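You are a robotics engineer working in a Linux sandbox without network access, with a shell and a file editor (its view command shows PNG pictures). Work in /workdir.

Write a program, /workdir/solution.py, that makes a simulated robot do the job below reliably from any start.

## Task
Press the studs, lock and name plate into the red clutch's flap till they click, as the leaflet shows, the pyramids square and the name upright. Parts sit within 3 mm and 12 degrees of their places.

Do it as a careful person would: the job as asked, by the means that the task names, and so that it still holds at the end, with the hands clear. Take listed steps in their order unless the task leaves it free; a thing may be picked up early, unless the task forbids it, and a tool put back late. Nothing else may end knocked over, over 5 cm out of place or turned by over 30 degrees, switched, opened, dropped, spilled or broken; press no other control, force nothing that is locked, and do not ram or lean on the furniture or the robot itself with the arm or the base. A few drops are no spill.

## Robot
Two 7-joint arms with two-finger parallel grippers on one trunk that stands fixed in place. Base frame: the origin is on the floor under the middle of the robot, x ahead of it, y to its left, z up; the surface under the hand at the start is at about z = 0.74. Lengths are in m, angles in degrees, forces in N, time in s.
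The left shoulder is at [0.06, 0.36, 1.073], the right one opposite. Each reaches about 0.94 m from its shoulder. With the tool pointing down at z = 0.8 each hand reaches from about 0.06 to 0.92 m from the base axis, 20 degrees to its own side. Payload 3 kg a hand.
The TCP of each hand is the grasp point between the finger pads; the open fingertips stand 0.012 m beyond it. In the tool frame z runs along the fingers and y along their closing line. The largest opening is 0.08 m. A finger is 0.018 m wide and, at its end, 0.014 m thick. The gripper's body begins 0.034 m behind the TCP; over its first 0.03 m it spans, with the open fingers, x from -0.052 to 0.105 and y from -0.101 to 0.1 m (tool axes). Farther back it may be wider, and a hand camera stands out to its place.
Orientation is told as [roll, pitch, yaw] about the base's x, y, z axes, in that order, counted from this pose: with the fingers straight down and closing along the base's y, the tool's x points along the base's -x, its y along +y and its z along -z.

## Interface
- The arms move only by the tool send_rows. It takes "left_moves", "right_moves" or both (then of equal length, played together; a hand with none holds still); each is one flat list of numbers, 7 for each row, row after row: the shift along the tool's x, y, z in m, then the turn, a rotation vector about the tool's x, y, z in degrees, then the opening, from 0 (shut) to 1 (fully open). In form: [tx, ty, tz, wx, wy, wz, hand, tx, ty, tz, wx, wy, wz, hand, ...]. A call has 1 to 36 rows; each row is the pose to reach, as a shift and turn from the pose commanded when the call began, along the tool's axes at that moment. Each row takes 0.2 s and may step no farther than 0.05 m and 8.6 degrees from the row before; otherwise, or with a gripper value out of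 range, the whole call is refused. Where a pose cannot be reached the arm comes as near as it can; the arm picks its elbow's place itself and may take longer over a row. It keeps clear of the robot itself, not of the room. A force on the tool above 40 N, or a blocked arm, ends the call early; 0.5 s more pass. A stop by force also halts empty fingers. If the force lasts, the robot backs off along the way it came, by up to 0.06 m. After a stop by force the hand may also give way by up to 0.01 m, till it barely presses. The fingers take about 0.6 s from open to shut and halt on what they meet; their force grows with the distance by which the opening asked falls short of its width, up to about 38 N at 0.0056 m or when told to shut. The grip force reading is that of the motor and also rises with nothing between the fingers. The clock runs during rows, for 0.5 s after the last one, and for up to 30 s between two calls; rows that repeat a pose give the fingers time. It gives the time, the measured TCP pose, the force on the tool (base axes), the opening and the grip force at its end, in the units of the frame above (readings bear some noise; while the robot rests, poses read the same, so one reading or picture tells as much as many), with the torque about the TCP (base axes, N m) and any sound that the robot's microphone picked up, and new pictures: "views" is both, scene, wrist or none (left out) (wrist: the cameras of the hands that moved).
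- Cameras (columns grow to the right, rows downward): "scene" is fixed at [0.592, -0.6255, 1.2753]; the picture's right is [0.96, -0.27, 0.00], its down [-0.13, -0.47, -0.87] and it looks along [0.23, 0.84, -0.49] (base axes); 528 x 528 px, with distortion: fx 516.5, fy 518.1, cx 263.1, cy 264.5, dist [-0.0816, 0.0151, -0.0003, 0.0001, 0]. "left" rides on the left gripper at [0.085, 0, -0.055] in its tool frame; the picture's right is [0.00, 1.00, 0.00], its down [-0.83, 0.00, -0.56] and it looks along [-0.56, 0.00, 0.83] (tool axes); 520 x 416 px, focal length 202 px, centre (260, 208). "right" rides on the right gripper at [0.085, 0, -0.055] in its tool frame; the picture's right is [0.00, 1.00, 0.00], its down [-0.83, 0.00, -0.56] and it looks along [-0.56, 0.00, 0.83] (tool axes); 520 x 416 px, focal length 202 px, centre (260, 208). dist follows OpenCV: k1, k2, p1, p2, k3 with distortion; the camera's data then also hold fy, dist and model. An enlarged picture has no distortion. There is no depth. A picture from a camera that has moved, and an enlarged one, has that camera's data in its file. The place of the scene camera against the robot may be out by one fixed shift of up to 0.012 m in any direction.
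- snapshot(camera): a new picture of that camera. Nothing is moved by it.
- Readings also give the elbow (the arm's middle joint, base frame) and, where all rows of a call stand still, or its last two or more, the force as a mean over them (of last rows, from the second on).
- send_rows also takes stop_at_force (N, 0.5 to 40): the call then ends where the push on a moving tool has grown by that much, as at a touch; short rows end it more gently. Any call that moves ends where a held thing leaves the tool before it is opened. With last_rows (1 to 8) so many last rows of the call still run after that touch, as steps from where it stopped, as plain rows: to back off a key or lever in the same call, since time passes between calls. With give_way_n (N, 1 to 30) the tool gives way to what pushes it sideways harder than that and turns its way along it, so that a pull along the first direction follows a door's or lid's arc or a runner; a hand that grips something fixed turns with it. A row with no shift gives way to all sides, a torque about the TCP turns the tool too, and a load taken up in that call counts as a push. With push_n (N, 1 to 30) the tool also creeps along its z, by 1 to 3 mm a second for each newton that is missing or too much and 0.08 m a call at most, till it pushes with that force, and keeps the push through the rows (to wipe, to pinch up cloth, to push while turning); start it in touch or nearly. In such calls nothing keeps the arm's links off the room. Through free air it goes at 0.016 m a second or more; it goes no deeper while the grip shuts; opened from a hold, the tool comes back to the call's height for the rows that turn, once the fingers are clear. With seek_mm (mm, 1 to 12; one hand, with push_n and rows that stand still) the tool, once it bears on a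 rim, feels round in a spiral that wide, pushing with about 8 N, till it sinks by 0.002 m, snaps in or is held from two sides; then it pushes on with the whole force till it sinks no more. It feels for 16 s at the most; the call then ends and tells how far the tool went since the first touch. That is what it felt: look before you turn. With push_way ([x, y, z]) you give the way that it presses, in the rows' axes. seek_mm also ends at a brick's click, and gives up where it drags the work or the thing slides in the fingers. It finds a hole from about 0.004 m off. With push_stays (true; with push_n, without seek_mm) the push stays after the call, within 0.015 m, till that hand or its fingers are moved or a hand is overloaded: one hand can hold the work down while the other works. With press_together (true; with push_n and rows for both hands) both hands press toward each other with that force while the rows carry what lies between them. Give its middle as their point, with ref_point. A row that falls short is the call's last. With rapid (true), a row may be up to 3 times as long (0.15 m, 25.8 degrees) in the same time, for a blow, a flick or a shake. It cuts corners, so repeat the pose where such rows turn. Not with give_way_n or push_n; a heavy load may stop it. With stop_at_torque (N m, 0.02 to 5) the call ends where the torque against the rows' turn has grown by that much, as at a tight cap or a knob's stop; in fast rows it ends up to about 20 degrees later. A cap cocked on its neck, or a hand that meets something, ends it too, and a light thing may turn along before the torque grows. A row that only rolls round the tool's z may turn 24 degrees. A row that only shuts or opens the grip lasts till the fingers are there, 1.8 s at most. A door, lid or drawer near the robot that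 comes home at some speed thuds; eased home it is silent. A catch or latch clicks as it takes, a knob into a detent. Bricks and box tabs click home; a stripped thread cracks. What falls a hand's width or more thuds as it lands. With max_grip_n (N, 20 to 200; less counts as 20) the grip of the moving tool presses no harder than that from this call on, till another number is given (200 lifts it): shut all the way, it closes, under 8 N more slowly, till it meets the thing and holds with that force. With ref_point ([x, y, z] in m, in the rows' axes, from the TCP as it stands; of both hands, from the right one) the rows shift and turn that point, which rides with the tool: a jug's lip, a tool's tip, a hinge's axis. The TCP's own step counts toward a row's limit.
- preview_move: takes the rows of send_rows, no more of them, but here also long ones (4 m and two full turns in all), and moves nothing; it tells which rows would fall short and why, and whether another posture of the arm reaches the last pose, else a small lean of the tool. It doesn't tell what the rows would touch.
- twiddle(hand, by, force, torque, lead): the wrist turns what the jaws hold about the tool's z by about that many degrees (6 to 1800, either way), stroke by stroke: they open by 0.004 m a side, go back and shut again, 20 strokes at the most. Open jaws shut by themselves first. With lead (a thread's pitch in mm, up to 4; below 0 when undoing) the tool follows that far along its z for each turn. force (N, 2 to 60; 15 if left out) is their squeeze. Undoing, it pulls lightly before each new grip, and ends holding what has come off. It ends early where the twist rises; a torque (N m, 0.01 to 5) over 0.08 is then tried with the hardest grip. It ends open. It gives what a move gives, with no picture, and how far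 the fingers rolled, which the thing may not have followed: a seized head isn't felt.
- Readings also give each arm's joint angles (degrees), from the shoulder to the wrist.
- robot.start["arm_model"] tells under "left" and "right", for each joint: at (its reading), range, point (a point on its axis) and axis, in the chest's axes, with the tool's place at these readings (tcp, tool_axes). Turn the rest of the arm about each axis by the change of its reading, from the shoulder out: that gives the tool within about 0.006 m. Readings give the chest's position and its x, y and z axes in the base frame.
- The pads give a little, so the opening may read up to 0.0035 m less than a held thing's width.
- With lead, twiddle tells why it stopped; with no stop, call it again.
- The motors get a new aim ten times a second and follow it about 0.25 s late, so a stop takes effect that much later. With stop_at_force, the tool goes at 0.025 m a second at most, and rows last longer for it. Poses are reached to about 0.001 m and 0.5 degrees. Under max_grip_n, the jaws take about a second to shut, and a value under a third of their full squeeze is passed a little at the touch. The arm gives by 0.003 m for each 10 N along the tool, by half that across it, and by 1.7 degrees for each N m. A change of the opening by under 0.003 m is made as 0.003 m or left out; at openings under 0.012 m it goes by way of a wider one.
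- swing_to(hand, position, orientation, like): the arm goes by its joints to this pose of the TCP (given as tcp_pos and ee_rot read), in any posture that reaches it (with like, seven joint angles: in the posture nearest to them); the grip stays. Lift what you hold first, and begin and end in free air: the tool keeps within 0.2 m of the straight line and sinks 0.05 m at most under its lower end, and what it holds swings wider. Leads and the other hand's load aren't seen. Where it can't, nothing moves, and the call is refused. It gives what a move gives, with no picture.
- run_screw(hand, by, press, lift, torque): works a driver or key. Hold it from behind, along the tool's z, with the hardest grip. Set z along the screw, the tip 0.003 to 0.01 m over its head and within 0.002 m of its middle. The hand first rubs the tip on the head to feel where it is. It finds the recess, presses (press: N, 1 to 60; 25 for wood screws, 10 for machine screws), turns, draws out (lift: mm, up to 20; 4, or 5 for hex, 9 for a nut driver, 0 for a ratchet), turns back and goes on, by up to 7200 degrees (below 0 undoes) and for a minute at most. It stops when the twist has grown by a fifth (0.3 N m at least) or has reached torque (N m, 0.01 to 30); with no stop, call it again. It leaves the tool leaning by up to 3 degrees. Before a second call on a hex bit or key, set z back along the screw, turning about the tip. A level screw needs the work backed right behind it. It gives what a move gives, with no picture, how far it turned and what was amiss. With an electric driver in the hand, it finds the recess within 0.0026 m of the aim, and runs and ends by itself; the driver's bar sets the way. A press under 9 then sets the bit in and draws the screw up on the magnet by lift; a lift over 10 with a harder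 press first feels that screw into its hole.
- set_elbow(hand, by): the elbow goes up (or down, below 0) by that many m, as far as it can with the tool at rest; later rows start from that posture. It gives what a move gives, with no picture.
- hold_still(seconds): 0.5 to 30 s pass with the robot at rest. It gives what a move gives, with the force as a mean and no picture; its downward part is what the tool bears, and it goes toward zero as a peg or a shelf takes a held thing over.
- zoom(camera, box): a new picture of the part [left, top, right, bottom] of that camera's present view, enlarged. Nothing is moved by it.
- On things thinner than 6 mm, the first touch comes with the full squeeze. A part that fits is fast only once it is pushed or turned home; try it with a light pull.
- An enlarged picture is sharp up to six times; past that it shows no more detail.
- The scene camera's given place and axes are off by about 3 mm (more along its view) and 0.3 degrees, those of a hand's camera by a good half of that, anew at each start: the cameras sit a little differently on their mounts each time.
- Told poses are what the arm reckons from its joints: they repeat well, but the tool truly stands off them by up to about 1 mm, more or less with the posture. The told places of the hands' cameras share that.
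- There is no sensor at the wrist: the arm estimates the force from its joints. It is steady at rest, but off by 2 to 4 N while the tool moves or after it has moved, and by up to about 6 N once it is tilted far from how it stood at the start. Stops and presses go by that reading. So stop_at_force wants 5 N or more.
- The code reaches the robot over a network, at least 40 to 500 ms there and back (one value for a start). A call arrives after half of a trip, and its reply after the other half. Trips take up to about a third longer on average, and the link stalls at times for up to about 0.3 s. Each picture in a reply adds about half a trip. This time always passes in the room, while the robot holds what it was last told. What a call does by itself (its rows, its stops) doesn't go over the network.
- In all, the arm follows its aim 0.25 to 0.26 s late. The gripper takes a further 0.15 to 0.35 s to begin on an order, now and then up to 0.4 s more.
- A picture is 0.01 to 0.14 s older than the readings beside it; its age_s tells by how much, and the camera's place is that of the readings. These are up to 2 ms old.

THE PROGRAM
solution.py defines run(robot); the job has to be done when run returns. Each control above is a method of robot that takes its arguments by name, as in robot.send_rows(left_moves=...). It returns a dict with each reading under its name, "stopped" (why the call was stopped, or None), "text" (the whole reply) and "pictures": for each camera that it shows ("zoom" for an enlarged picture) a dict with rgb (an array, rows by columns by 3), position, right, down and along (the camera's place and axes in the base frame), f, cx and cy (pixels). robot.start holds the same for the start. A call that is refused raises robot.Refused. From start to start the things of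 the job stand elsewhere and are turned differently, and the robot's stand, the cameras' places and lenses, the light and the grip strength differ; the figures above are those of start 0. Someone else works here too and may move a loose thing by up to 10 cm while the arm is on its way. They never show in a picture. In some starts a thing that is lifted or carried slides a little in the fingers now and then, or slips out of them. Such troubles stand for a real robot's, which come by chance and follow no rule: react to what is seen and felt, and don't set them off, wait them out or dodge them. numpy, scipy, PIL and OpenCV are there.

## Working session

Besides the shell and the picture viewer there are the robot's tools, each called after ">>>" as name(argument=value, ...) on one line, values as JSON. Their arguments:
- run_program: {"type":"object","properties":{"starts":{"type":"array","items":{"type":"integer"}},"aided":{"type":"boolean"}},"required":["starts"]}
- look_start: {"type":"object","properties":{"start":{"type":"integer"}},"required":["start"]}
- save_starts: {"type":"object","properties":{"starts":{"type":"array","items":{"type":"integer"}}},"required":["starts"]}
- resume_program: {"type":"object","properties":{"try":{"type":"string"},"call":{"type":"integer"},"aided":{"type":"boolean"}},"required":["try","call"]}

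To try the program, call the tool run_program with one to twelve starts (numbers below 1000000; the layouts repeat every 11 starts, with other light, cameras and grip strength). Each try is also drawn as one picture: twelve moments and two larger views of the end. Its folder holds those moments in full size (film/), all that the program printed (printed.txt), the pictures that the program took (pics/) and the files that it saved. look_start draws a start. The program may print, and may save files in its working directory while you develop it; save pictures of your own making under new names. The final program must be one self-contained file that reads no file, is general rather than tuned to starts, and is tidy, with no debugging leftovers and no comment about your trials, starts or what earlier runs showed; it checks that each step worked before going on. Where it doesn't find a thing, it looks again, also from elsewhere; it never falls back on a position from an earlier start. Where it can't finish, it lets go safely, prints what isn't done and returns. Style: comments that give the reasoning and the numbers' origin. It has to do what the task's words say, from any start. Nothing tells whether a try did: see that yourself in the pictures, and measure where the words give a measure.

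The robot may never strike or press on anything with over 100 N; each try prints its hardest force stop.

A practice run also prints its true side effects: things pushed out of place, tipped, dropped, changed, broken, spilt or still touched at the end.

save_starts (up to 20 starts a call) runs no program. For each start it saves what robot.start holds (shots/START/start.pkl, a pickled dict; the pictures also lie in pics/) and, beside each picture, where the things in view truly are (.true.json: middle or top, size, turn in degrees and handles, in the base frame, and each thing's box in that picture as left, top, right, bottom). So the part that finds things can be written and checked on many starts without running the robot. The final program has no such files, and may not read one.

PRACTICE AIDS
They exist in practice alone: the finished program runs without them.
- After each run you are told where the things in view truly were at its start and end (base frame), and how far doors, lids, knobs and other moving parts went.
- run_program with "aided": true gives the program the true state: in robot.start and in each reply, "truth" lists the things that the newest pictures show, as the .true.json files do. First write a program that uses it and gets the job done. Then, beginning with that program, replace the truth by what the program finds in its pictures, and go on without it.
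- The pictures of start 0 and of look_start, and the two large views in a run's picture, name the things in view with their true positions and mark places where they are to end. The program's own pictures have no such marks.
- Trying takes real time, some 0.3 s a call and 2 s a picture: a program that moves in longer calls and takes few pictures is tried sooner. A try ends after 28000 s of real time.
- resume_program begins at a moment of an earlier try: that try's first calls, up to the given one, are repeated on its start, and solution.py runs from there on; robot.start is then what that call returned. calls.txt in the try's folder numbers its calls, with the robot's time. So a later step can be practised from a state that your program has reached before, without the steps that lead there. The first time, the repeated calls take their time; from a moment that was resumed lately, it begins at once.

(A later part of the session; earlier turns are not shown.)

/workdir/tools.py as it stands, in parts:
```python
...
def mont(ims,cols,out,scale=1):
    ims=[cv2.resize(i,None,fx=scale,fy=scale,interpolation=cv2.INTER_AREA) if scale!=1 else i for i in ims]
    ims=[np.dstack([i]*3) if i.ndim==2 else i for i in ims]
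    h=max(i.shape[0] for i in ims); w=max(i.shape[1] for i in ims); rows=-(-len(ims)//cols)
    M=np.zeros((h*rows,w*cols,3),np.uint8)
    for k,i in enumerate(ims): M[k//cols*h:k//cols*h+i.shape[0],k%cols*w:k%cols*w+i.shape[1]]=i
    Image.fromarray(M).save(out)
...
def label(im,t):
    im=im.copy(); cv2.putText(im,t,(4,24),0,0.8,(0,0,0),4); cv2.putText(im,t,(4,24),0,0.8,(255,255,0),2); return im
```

View /workdir/runs/039_start1501/film.png

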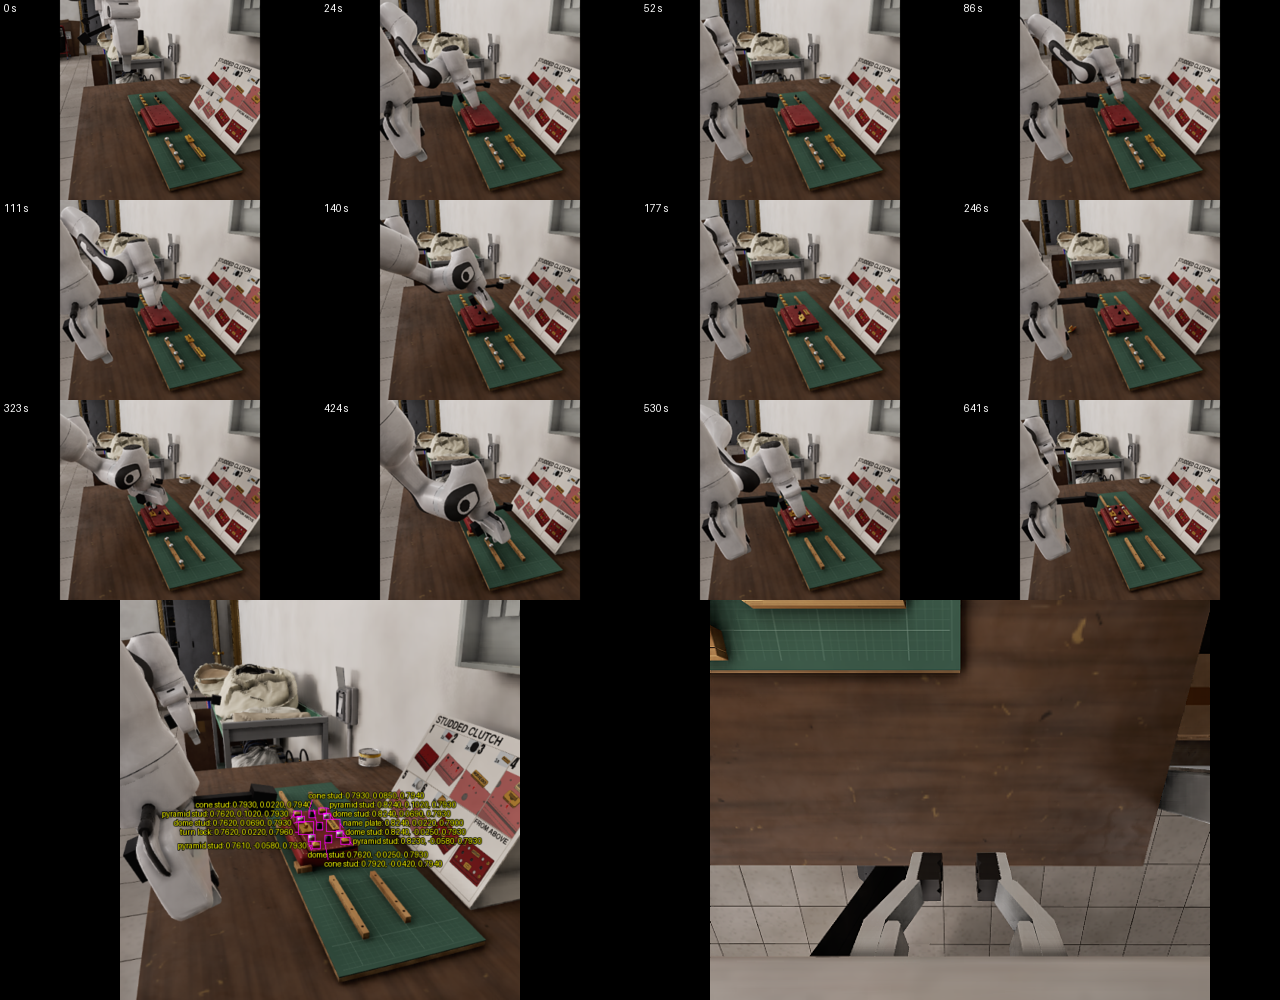

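>>> run_program(starts=[2001,2002,2003,2004,2005,2006,2007,2008,2009,2010,2011,2012])

```text
start 2001: the program ran to its end; ended at 393 s after 214 calls; force stops 0; side effects: none; picture: runs/040_start2001/film.png
truly, at the start (base frame, m): pyramid stud middle [0.771, 0.326, 0.767], turned -90.0 degrees; pyramid stud middle [0.771, 0.28, 0.767], turned -90.0 degrees; pyramid stud middle [0.771, 0.234, 0.767], turned -90.0 degrees; pyramid stud middle [0.771, 0.188, 0.767], turned -90.0 degrees; dome stud middle [0.771, -0.144, 0.767], turned -90.0 degrees; dome stud middle [0.771, -0.19, 0.767], turned -90.0 degrees; dome stud middle [0.771, -0.236, 0.767], turned -90.0 degrees; dome stud middle [0.771, -0.282, 0.767], turned -90.0 degrees; cone stud middle [0.851, 0.293, 0.768], turned -90.0 degrees; cone stud middle [0.851, 0.247, 0.768], turned -90.0 degrees; cone stud middle [0.851, 0.201, 0.768], turned -90.0 degrees; turn lock middle [0.851, -0.167, 0.77], turned -90.0 degrees; name plate middle [0.851, -0.253, 0.764], turned -90.0 degrees
truly, at the end (base frame, m): pyramid stud middle [0.824, -0.058, 0.793], turned -90.0 degrees; pyramid stud middle [0.762, -0.058, 0.793], turned -90.0 degrees; pyramid stud middle [0.763, 0.102, 0.793], turned -90.0 degrees; pyramid stud middle [0.825, 0.102, 0.793], turned -90.0 degrees; dome stud middle [0.763, 0.069, 0.793], turned -75.0 degrees; dome stud middle [0.762, -0.025, 0.793], turned -50.0 degrees; dome stud middle [0.825, 0.069, 0.793], turned -66.0 degrees; dome stud middle [0.824, -0.025, 0.793], turned -51.0 degrees; cone stud middle [0.793, -0.041, 0.794], turned -112.0 degrees; cone stud middle [0.794, 0.022, 0.794], turned -103.0 degrees; cone stud middle [0.794, 0.086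, 0.794], turned -100.0 degrees; turn lock middle [0.763, 0.022, 0.796], turned -90.0 degrees; name plate middle [0.825, 0.022, 0.79], turned -90.0 degrees
All parts have clicked home.

start 2002: the program ran to its end; ended at 377 s after 216 calls; force stops 0; side effects: none; picture: runs/040_start2002/film.png
truly, at the start (base frame, m): pyramid stud middle [0.771, 0.426, 0.767], turned -90.0 degrees; pyramid stud middle [0.771, 0.38, 0.767], turned -90.0 degrees; pyramid stud middle [0.771, 0.334, 0.767], turned -90.0 degrees; pyramid stud middle [0.771, 0.288, 0.767], turned -90.0 degrees; dome stud middle [0.771, -0.044, 0.767], turned -90.0 degrees; dome stud middle [0.771, -0.09, 0.767], turned -90.0 degrees; dome stud middle [0.771, -0.136, 0.767], turned -90.0 degrees; dome stud middle [0.771, -0.182, 0.767], turned -90.0 degrees; cone stud middle [0.851, 0.393, 0.768], turned -90.0 degrees; cone stud middle [0.851, 0.347, 0.768], turned -90.0 degrees; cone stud middle [0.851, 0.301, 0.768], turned -90.0 degrees; turn lock middle [0.851, -0.067, 0.77], turned -90.0 degrees; name plate middle [0.851, -0.153, 0.764], turned -90.0 degrees
truly, at the end (base frame, m): pyramid stud middle [0.825, 0.202, 0.793], turned -90.0 degrees; pyramid stud middle [0.826, 0.042, 0.793], turned -90.0 degrees; pyramid stud middle [0.764, 0.042, 0.793], turned -90.0 degrees; pyramid stud middle [0.763, 0.202, 0.793], turned -90.0 degrees; dome stud middle [0.825, 0.169, 0.793], turned -18.0 degrees; dome stud middle [0.763, 0.169, 0.793], turned -25.0 degrees; dome stud middle [0.764, 0.075, 0.793], turned -55.0 degrees; dome stud middle [0.826, 0.075, 0.793], turned -54.0 degrees; cone stud middle [0.794, 0.186, 0.794], turned -105.0 degrees; cone stud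 middle [0.795, 0.122, 0.794], turned -110.0 degrees; cone stud middle [0.795, 0.059, 0.794], turned -101.0 degrees; turn lock middle [0.764, 0.122, 0.796], turned -90.0 degrees; name plate middle [0.826, 0.122, 0.79], turned -90.0 degrees; parcel scale switch middle [0.75, -0.604, 0.945], turned to -7.0 degrees (shut -7.0, open 7.0)
truly, parts that move: parcel scale switch turns from -7 (shut) to 7 (open) degrees: -7 at the start, -7 to -7 on the way, -7 at the end
All parts have clicked home.

start 2003: the program ran to its end; ended at 398 s after 219 calls; force stops 0; side effects: none; picture: runs/040_start2003/film.png
truly, at the start (base frame, m): pyramid stud middle [0.771, 0.426, 0.767], turned -90.0 degrees; pyramid stud middle [0.771, 0.38, 0.767], turned -90.0 degrees; pyramid stud middle [0.771, 0.334, 0.767], turned -90.0 degrees; pyramid stud middle [0.771, 0.288, 0.767], turned -90.0 degrees; dome stud middle [0.771, -0.044, 0.767], turned -90.0 degrees; dome stud middle [0.771, -0.09, 0.767], turned -90.0 degrees; dome stud middle [0.771, -0.136, 0.767], turned -90.0 degrees; dome stud middle [0.771, -0.182, 0.767], turned -90.0 degrees; cone stud middle [0.851, 0.393, 0.768], turned -90.0 degrees; cone stud middle [0.851, 0.347, 0.768], turned -90.0 degrees; cone stud middle [0.851, 0.301, 0.768], turned -90.0 degrees; turn lock middle [0.851, -0.067, 0.77], turned -90.0 degrees; name plate middle [0.851, -0.153, 0.764], turned -90.0 degrees
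truly, at the end (base frame, m): pyramid stud middle [0.762, 0.202, 0.793], turned -89.0 degrees; pyramid stud middle [0.825, 0.042, 0.793], turned -89.0 degrees; pyramid stud middle [0.763, 0.042, 0.793], turned -90.0 degrees; pyramid stud middle [0.824, 0.202, 0.793], turned -89.0 degrees; dome stud middle [0.824, 0.169, 0.793], turned -20.0 degrees; dome stud middle [0.762, 0.169, 0.793], turned -26.0 degrees; dome stud middle [0.762, 0.075, 0.793], turned -50.0 degrees; dome stud middle [0.824, 0.075, 0.793], turned -54.0 degrees; cone stud middle [0.793, 0.186, 0.794], turned -105.0 degrees; cone stud middle [0.794, 0.059, 0.794], turned -111.0 degrees; cone stud middle [0.793, 0.122, 0.794], turned -100.0 degrees; turn lock middle [0.762, 0.122, 0.796], turned -90.0 degrees; name plate middle [0.824, 0.122, 0.79], turned -90.0 degrees; parcel scale switch middle [0.75, -0.604, 0.945], turned to -7.0 degrees (shut -7.0, open 7.0)
truly, parts that move: parcel scale switch turns from -7 (shut) to 7 (open) degrees: -7 at the start, -7 to -7 on the way, -7 at the end
All parts have clicked home.

start 2004: the program ran to its end; ended at 423 s after 212 calls; force stops 0; side effects: none; picture: runs/040_start2004/film.png
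truly, at the start (base frame, m): pyramid stud middle [0.771, 0.326, 0.767], turned -90.0 degrees; pyramid stud middle [0.771, 0.28, 0.767], turned -90.0 degrees; pyramid stud middle [0.771, 0.234, 0.767], turned -90.0 degrees; pyramid stud middle [0.771, 0.188, 0.767], turned -90.0 degrees; dome stud middle [0.771, -0.144, 0.767], turned -90.0 degrees; dome stud middle [0.771, -0.19, 0.767], turned -90.0 degrees; dome stud middle [0.771, -0.236, 0.767], turned -90.0 degrees; dome stud middle [0.771, -0.282, 0.767], turned -90.0 degrees; cone stud middle [0.851, 0.293, 0.768], turned -90.0 degrees; cone stud middle [0.851, 0.247, 0.768], turned -90.0 degrees; cone stud middle [0.851, 0.201, 0.768], turned -90.0 degrees; turn lock middle [0.851, -0.167, 0.77], turned -90.0 degrees; name plate middle [0.851, -0.253, 0.764], turned -90.0 degrees; box clutch middle [0.786, 0.022, 0.771], turned -90.0 degrees
truly, at the end (base frame, m): pyramid stud middle [0.825, -0.058, 0.793], turned -90.0 degrees; pyramid stud middle [0.763, -0.058, 0.793], turned -90.0 degrees; pyramid stud middle [0.763, 0.102, 0.793], turned -90.0 degrees; pyramid stud middle [0.825, 0.102, 0.793], turned -90.0 degrees; dome stud middle [0.763, 0.069, 0.793], turned -75.0 degrees; dome stud middle [0.763, -0.025, 0.793], turned -50.0 degrees; dome stud middle [0.825, 0.069, 0.793], turned -67.0 degrees; dome stud middle [0.825, -0.025, 0.793], turned -40.0 degrees; cone stud middle [0.794, -0.041, 0.794], turned -110.0 degrees; cone stud middle [0.794, 0.022, 0.794], turned -104.0 degrees; cone stud middle [0.794, 0.086, 0.794], turned -99.0 degrees; turn lock middle [0.763, 0.022, 0.796], turned -90.0 degrees; name plate middle [0.825, 0.022, 0.79], turned -90.0 degrees
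truly, parts that move: parcel scale switch turns from -7 (shut) to 7 (open) degrees: -7 at the start, -7 to -7 on the way, -7 at the end
All parts have clicked home.

start 2005: the program ran to its end; ended at 375 s after 205 calls; force stops 0; side effects: none; picture: runs/040_start2005/film.png
truly, at the start (base frame, m): pyramid stud middle [0.771, 0.276, 0.767], turned -90.0 degrees; pyramid stud middle [0.771, 0.23, 0.767], turned -90.0 degrees; pyramid stud middle [0.771, 0.184, 0.767], turned -90.0 degrees; pyramid stud middle [0.771, 0.138, 0.767], turned -90.0 degrees; dome stud middle [0.771, -0.194, 0.767], turned -90.0 degrees; dome stud middle [0.771, -0.24, 0.767], turned -90.0 degrees; dome stud middle [0.771, -0.286, 0.767], turned -90.0 degrees; dome stud middle [0.771, -0.332, 0.767], turned -90.0 degrees; cone stud middle [0.851, 0.243, 0.768], turned -90.0 degrees; cone stud middle [0.851, 0.197, 0.768], turned -90.0 degrees; cone stud middle [0.851, 0.151, 0.768], turned -90.0 degrees; turn lock middle [0.851, -0.217, 0.77], turned -90.0 degrees; name plate middle [0.851, -0.303, 0.764], turned -90.0 degrees
truly, at the end (base frame, m): pyramid stud middle [0.828, -0.108, 0.793], turned -90.0 degrees; pyramid stud middle [0.766, -0.108, 0.793], turned -90.0 degrees; pyramid stud middle [0.766, 0.052, 0.793], turned -90.0 degrees; pyramid stud middle [0.828, 0.052, 0.793], turned -90.0 degrees; dome stud middle [0.828, 0.019, 0.793], turned -70.0 degrees; dome stud middle [0.828, -0.075, 0.793], turned -46.0 degrees; dome stud middle [0.766, -0.075, 0.793], turned -40.0 degrees; dome stud middle [0.766, 0.019, 0.793], turned -60.0 degrees; cone stud middle [0.797, -0.028, 0.794], turned -109.0 degrees; cone stud middle [0.797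, 0.036, 0.794], turned -105.0 degrees; cone stud middle [0.797, -0.091, 0.794], turned -105.0 degrees; turn lock middle [0.766, -0.028, 0.796], turned -90.0 degrees; name plate middle [0.828, -0.028, 0.79], turned -90.0 degrees; parcel scale switch middle [0.75, -0.754, 0.945], turned to -7.0 degrees (shut -7.0, open 7.0)
truly, parts that move: parcel scale switch turns from -7 (shut) to 7 (open) degrees: -7 at the start, -7 to -7 on the way, -7 at the end
All parts have clicked home.

start 2006: the program ran to its end; ended at 425 s after 221 calls; force stops 0; side effects: none; picture: runs/040_start2006/film.png
truly, at the start (base frame, m): pyramid stud middle [0.771, 0.276, 0.767], turned -90.0 degrees; pyramid stud middle [0.771, 0.23, 0.767], turned -90.0 degrees; pyramid stud middle [0.771, 0.184, 0.767], turned -90.0 degrees; pyramid stud middle [0.771, 0.138, 0.767], turned -90.0 degrees; dome stud middle [0.771, -0.194, 0.767], turned -90.0 degrees; dome stud middle [0.771, -0.24, 0.767], turned -90.0 degrees; dome stud middle [0.771, -0.286, 0.767], turned -90.0 degrees; dome stud middle [0.771, -0.332, 0.767], turned -90.0 degrees; cone stud middle [0.851, 0.243, 0.768], turned -90.0 degrees; cone stud middle [0.851, 0.197, 0.768], turned -90.0 degrees; cone stud middle [0.851, 0.151, 0.768], turned -90.0 degrees; turn lock middle [0.851, -0.217, 0.77], turned -90.0 degrees; name plate middle [0.851, -0.303, 0.764], turned -90.0 degrees; box clutch middle [0.786, -0.028, 0.771], turned -90.0 degrees
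truly, at the end (base frame, m): pyramid stud middle [0.825, -0.108, 0.793], turned -90.0 degrees; pyramid stud middle [0.763, -0.108, 0.793], turned -90.0 degrees; pyramid stud middle [0.763, 0.052, 0.793], turned -90.0 degrees; pyramid stud middle [0.825, 0.052, 0.793], turned -91.0 degrees; dome stud middle [0.825, 0.019, 0.793], turned -70.0 degrees; dome stud middle [0.825, -0.075, 0.793], turned -46.0 degrees; dome stud middle [0.763, -0.075, 0.793], turned -48.0 degrees; dome stud middle [0.763, 0.019, 0.793], turned -60.0 degrees; cone stud middle [0.794, -0.028, 0.794], turned -108.0 degrees; cone stud middle [0.794, 0.036, 0.794], turned -105.0 degrees; cone stud middle [0.794, -0.091, 0.794], turned -106.0 degrees; turn lock middle [0.763, -0.028, 0.796], turned -90.0 degrees; name plate middle [0.825, -0.028, 0.79], turned -90.0 degrees
truly, parts that move: parcel scale switch turns from -7 (shut) to 7 (open) degrees: -7 at the start, -7 to -7 on the way, -7 at the end
Trying again, as the part slipped out of the right hand.
All parts have clicked home.

start 2007: the program ran to its end; ended at 400 s after 216 calls; force stops 0; side effects: none; picture: runs/040_start2007/film.png
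truly, at the start (base frame, m): pyramid stud middle [0.771, 0.326, 0.767], turned -90.0 degrees; pyramid stud middle [0.771, 0.28, 0.767], turned -90.0 degrees; pyramid stud middle [0.771, 0.234, 0.767], turned -90.0 degrees; pyramid stud middle [0.771, 0.188, 0.767], turned -90.0 degrees; dome stud middle [0.771, -0.144, 0.767], turned -90.0 degrees; dome stud middle [0.771, -0.19, 0.767], turned -90.0 degrees; dome stud middle [0.771, -0.236, 0.767], turned -90.0 degrees; dome stud middle [0.771, -0.282, 0.767], turned -90.0 degrees; cone stud middle [0.851, 0.293, 0.768], turned -90.0 degrees; cone stud middle [0.851, 0.247, 0.768], turned -90.0 degrees; cone stud middle [0.851, 0.201, 0.768], turned -90.0 degrees; turn lock middle [0.851, -0.167, 0.77], turned -90.0 degrees; name plate middle [0.851, -0.253, 0.764], turned -90.0 degrees
truly, at the end (base frame, m): pyramid stud middle [0.824, -0.057, 0.793], turned -90.0 degrees; pyramid stud middle [0.762, -0.057, 0.793], turned -90.0 degrees; pyramid stud middle [0.762, 0.103, 0.793], turned -90.0 degrees; pyramid stud middle [0.824, 0.103, 0.793], turned -90.0 degrees; dome stud middle [0.762, 0.07, 0.793], turned -75.0 degrees; dome stud middle [0.762, -0.024, 0.793], turned -50.0 degrees; dome stud middle [0.824, 0.07, 0.793], turned -69.0 degrees; dome stud middle [0.824, -0.024, 0.793], turned -46.0 degrees; cone stud middle [0.793, -0.041, 0.794], turned -103.0 degrees; cone stud middle [0.793, 0.023, 0.794], turned -104.0 degrees; cone stud middle [0.793, 0.086, 0.794], turned -99.0 degrees; turn lock middle [0.762, 0.023, 0.796], turned -90.0 degrees; name plate middle [0.824, 0.023, 0.79], turned -90.0 degrees; parcel scale switch middle [0.75, -0.704, 0.945], turned to -7.0 degrees (shut -7.0,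 open 7.0)
truly, parts that move: parcel scale switch turns from -7 (shut) to 7 (open) degrees: -7 at the start, -7 to -7 on the way, -7 at the end
All parts have clicked home.

start 2008: the program ran to its end; ended at 373 s after 215 calls; force stops 0; side effects: none; picture: runs/040_start2008/film.png
truly, at the start (base frame, m): pyramid stud middle [0.771, 0.426, 0.767], turned -90.0 degrees; pyramid stud middle [0.771, 0.38, 0.767], turned -90.0 degrees; pyramid stud middle [0.771, 0.334, 0.767], turned -90.0 degrees; pyramid stud middle [0.771, 0.288, 0.767], turned -90.0 degrees; dome stud middle [0.771, -0.044, 0.767], turned -90.0 degrees; dome stud middle [0.771, -0.09, 0.767], turned -90.0 degrees; dome stud middle [0.771, -0.136, 0.767], turned -90.0 degrees; dome stud middle [0.771, -0.182, 0.767], turned -90.0 degrees; cone stud middle [0.851, 0.393, 0.768], turned -90.0 degrees; cone stud middle [0.851, 0.347, 0.768], turned -90.0 degrees; cone stud middle [0.851, 0.301, 0.768], turned -90.0 degrees; turn lock middle [0.851, -0.067, 0.77], turned -90.0 degrees; name plate middle [0.851, -0.153, 0.764], turned -90.0 degrees; box clutch middle [0.786, 0.122, 0.771], turned -90.0 degrees; clutch board middle [0.826, 0.122, 0.752], turned -90.0 degrees
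truly, at the end (base frame, m): pyramid stud middle [0.763, 0.202, 0.793], turned -90.0 degrees; pyramid stud middle [0.763, 0.042, 0.793], turned -90.0 degrees; pyramid stud middle [0.825, 0.042, 0.793], turned -90.0 degrees; pyramid stud middle [0.825, 0.202, 0.793], turned -90.0 degrees; dome stud middle [0.825, 0.169, 0.793], turned -18.0 degrees; dome stud middle [0.763, 0.169, 0.793], turned -24.0 degrees; dome stud middle [0.763, 0.075, 0.793], turned -50.0 degrees; dome stud middle [0.825, 0.075, 0.793], turned -52.0 degrees; cone stud middle [0.794, 0.186, 0.794], turned -105.0 degrees; cone stud middle [0.794, 0.122, 0.794], turned -110.0 degrees; cone stud middle [0.794, 0.059, 0.794], turned -100.0 degrees; turn lock middle [0.763, 0.122, 0.796], turned -90.0 degrees; name plate middle [0.825, 0.122, 0.79], turned -90.0 degrees
truly, parts that move: parcel scale switch turns from -7 (shut) to 7 (open) degrees: -7 at the start, -7 to -7 on the way, -7 at the end
All parts have clicked home.

start 2009: the program ran to its end; ended at 393 s after 218 calls; force stops 0; side effects: none; picture: runs/040_start2009/film.png
truly, at the start (base frame, m): pyramid stud middle [0.771, 0.326, 0.767], turned -90.0 degrees; pyramid stud middle [0.771, 0.28, 0.767], turned -90.0 degrees; pyramid stud middle [0.771, 0.234, 0.767], turned -90.0 degrees; pyramid stud middle [0.771, 0.188, 0.767], turned -90.0 degrees; dome stud middle [0.771, -0.144, 0.767], turned -90.0 degrees; dome stud middle [0.771, -0.19, 0.767], turned -90.0 degrees; dome stud middle [0.771, -0.236, 0.767], turned -90.0 degrees; dome stud middle [0.771, -0.282, 0.767], turned -90.0 degrees; cone stud middle [0.851, 0.293, 0.768], turned -90.0 degrees; cone stud middle [0.851,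 0.247, 0.768], turned -90.0 degrees; cone stud middle [0.851, 0.201, 0.768], turned -90.0 degrees; turn lock middle [0.851, -0.167, 0.77], turned -90.0 degrees; name plate middle [0.851, -0.253, 0.764], turned -90.0 degrees
truly, at the end (base frame, m): pyramid stud middle [0.825, -0.057, 0.793], turned -90.0 degrees; pyramid stud middle [0.763, -0.057, 0.793], turned -89.0 degrees; pyramid stud middle [0.763, 0.103, 0.793], turned -90.0 degrees; pyramid stud middle [0.825, 0.103, 0.793], turned -90.0 degrees; dome stud middle [0.763, 0.07, 0.793], turned -75.0 degrees; dome stud middle [0.763, -0.024, 0.793], turned -50.0 degrees; dome stud middle [0.825, 0.07, 0.793], turned -68.0 degrees; dome stud middle [0.825, -0.024, 0.793], turned -45.0 degrees; cone stud middle [0.794, -0.041, 0.794], turned -107.0 degrees; cone stud middle [0.794, 0.023, 0.794], turned -104.0 degrees; cone stud middle [0.794, 0.086, 0.794], turned -96.0 degrees; turn lock middle [0.763, 0.023, 0.796], turned -90.0 degrees; name plate middle [0.825, 0.023, 0.79], turned -90.0 degrees; parcel scale switch middle [0.75, -0.704, 0.945], turned to -7.0 degrees (shut -7.0, open 7.0)
truly, parts that move: parcel scale switch turns from -7 (shut) to 7 (open) degrees: -7 at the start, -7 to -7 on the way, -7 at the end
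All parts have clicked home.

start 2010: the program ran to its end; ended at 425 s after 216 calls; force stops 0; side effects: none; picture: runs/040_start2010/film.png
truly, at the start (base frame, m): pyramid stud middle [0.771, 0.326, 0.767], turned -90.0 degrees; pyramid stud middle [0.771, 0.28, 0.767], turned -90.0 degrees; pyramid stud middle [0.771, 0.234, 0.767], turned -90.0 degrees; pyramid stud middle [0.771, 0.188, 0.767], turned -90.0 degrees; dome stud middle [0.771, -0.144, 0.767], turned -90.0 degrees; dome stud middle [0.771, -0.19, 0.767], turned -90.0 degrees; dome stud middle [0.771, -0.236, 0.767], turned -90.0 degrees; dome stud middle [0.771, -0.282, 0.767], turned -90.0 degrees; cone stud middle [0.851, 0.293, 0.768], turned -90.0 degrees; cone stud middle [0.851, 0.247, 0.768], turned -90.0 degrees; cone stud middle [0.851, 0.201, 0.768], turned -90.0 degrees; turn lock middle [0.851, -0.167, 0.77], turned -90.0 degrees; name plate middle [0.851, -0.253, 0.764], turned -90.0 degrees
truly, at the end (base frame, m): pyramid stud middle [0.823, -0.058, 0.793], turned -90.0 degrees; pyramid stud middle [0.761, -0.057, 0.793], turned -90.0 degrees; pyramid stud middle [0.761, 0.103, 0.793], turned -91.0 degrees; pyramid stud middle [0.823, 0.102, 0.793], turned -90.0 degrees; dome stud middle [0.761, 0.07, 0.793], turned -75.0 degrees; dome stud middle [0.761, -0.024, 0.793], turned -50.0 degrees; dome stud middle [0.823, 0.069, 0.793], turned -70.0 degrees; dome stud middle [0.823, -0.025, 0.793], turned -40.0 degrees; cone stud middle [0.792, -0.041, 0.794], turned -112.0 degrees; cone stud middle [0.792, 0.022, 0.794], turned -103.0 degrees; cone stud middle [0.792, 0.086, 0.794], turned -99.0 degrees; turn lock middle [0.761, 0.023, 0.796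], turned -90.0 degrees; name plate middle [0.823, 0.022, 0.79], turned -91.0 degrees
All parts have clicked home.

start 2011: the program ran to its end; ended at 647 s after 292 calls; force stops 0; side effects: none; picture: runs/040_start2011/film.png
truly, at the start (base frame, m): pyramid stud middle [0.771, 0.326, 0.767], turned -90.0 degrees; pyramid stud middle [0.771, 0.28, 0.767], turned -90.0 degrees; pyramid stud middle [0.771, 0.234, 0.767], turned -90.0 degrees; pyramid stud middle [0.771, 0.188, 0.767], turned -90.0 degrees; dome stud middle [0.771, -0.144, 0.767], turned -90.0 degrees; dome stud middle [0.771, -0.19, 0.767], turned -90.0 degrees; dome stud middle [0.771, -0.236, 0.767], turned -90.0 degrees; dome stud middle [0.771, -0.282, 0.767], turned -90.0 degrees; cone stud middle [0.851, 0.293, 0.768], turned -90.0 degrees; cone stud middle [0.851, 0.247, 0.768], turned -90.0 degrees; cone stud middle [0.851, 0.201, 0.768], turned -90.0 degrees; turn lock middle [0.851, -0.167, 0.77], turned -90.0 degrees; name plate middle [0.851, -0.253, 0.764], turned -90.0 degrees; box clutch middle [0.786, 0.022, 0.771], turned -90.0 degrees
truly, at the end (base frame, m): pyramid stud middle [0.826, -0.057, 0.793], turned -90.0 degrees; pyramid stud middle [0.764, -0.057, 0.793], turned -90.0 degrees; pyramid stud middle [0.764, 0.103, 0.793], turned -90.0 degrees; pyramid stud middle [0.826, 0.103, 0.793], turned -90.0 degrees; dome stud middle [0.764, 0.07, 0.793], turned -76.0 degrees; dome stud middle [0.764, -0.024, 0.793], turned -50.0 degrees; dome stud middle [0.826, 0.07, 0.793], turned -68.0 degrees; dome stud middle [0.826, -0.024, 0.793], turned -40.0 degrees; cone stud middle [0.795, -0.041, 0.794], turned -113.0 degrees; cone stud middle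 [0.795, 0.086, 0.794], turned -98.0 degrees; cone stud middle [0.795, 0.023, 0.794], turned -169.0 degrees; turn lock middle [0.764, 0.023, 0.796], turned -90.0 degrees; name plate middle [0.826, 0.023, 0.79], turned -90.0 degrees; parcel scale switch middle [0.75, -0.704, 0.945], turned to -7.0 degrees (shut -7.0, open 7.0)
truly, parts that move: parcel scale switch turns from -7 (shut) to 7 (open) degrees: -7 at the start, -7 to -7 on the way, -7 at the end
Trying again, as the part slipped out of the left hand.
All parts have clicked home.

start 2012: the program ran to its end; ended at 442 s after 216 calls; force stops 0; side effects: none; picture: runs/040_start2012/film.png
truly, at the start (base frame, m): pyramid stud middle [0.771, 0.326, 0.767], turned -90.0 degrees; pyramid stud middle [0.771, 0.28, 0.767], turned -90.0 degrees; pyramid stud middle [0.771, 0.234, 0.767], turned -90.0 degrees; pyramid stud middle [0.771, 0.188, 0.767], turned -90.0 degrees; dome stud middle [0.771, -0.144, 0.767], turned -90.0 degrees; dome stud middle [0.771, -0.19, 0.767], turned -90.0 degrees; dome stud middle [0.771, -0.236, 0.767], turned -90.0 degrees; dome stud middle [0.771, -0.282, 0.767], turned -90.0 degrees; cone stud middle [0.851, 0.293, 0.768], turned -90.0 degrees; cone stud middle [0.851, 0.247, 0.768], turned -90.0 degrees; cone stud middle [0.851, 0.201, 0.768], turned -90.0 degrees; turn lock middle [0.851, -0.167, 0.77], turned -90.0 degrees; name plate middle [0.851, -0.253, 0.764], turned -90.0 degrees; box clutch middle [0.786, 0.022, 0.771], turned -90.0 degrees; clutch board middle [0.826, 0.022, 0.752], turned -90.0 degrees
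truly, at the end (base frame, m): pyramid stud middle [0.826, -0.058, 0.793], turned -90.0 degrees; pyramid stud middle [0.764, -0.058, 0.793], turned -90.0 degrees; pyramid stud middle [0.763, 0.102, 0.793], turned -90.0 degrees; pyramid stud middle [0.825, 0.102, 0.793], turned -90.0 degrees; dome stud middle [0.763, 0.069, 0.793], turned -75.0 degrees; dome stud middle [0.764, -0.025, 0.793], turned -50.0 degrees; dome stud middle [0.825, 0.069, 0.793], turned -66.0 degrees; dome stud middle [0.826, -0.025, 0.793], turned -40.0 degrees; cone stud middle [0.795, -0.042, 0.794], turned -114.0 degrees; cone stud middle [0.795, 0.022, 0.794], turned -105.0 degrees; cone stud middle [0.794, 0.085, 0.794], turned -100.0 degrees; turn lock middle [0.764, 0.022, 0.796], turned -90.0 degrees; name plate middle [0.826, 0.022, 0.79], turned -90.0 degrees; parcel scale switch middle [0.75, -0.704, 0.945], turned to -7.0 degrees (shut -7.0, open 7.0)
truly, parts that move: parcel scale switch turns from -7 (shut) to 7 (open) degrees: -7 at the start, -7 to -7 on the way, -7 at the end
All parts have clicked home.
```

```bash
cd /workdir; cmp solution.py old/clean_040.py && python3 - <<'EOF'
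import glob
from tools import *
ims=[]
for d in sorted(glob.glob('runs/040_start*')):
    f=sorted(glob.glob(d+'/pics/*.png'))[-1]
    ims.append(label(np.array(Image.open(f).convert('RGB')),d[-4:]))
mont(ims,4,'v/m.png',0.8)
EOF
```

```text
(no output)
```

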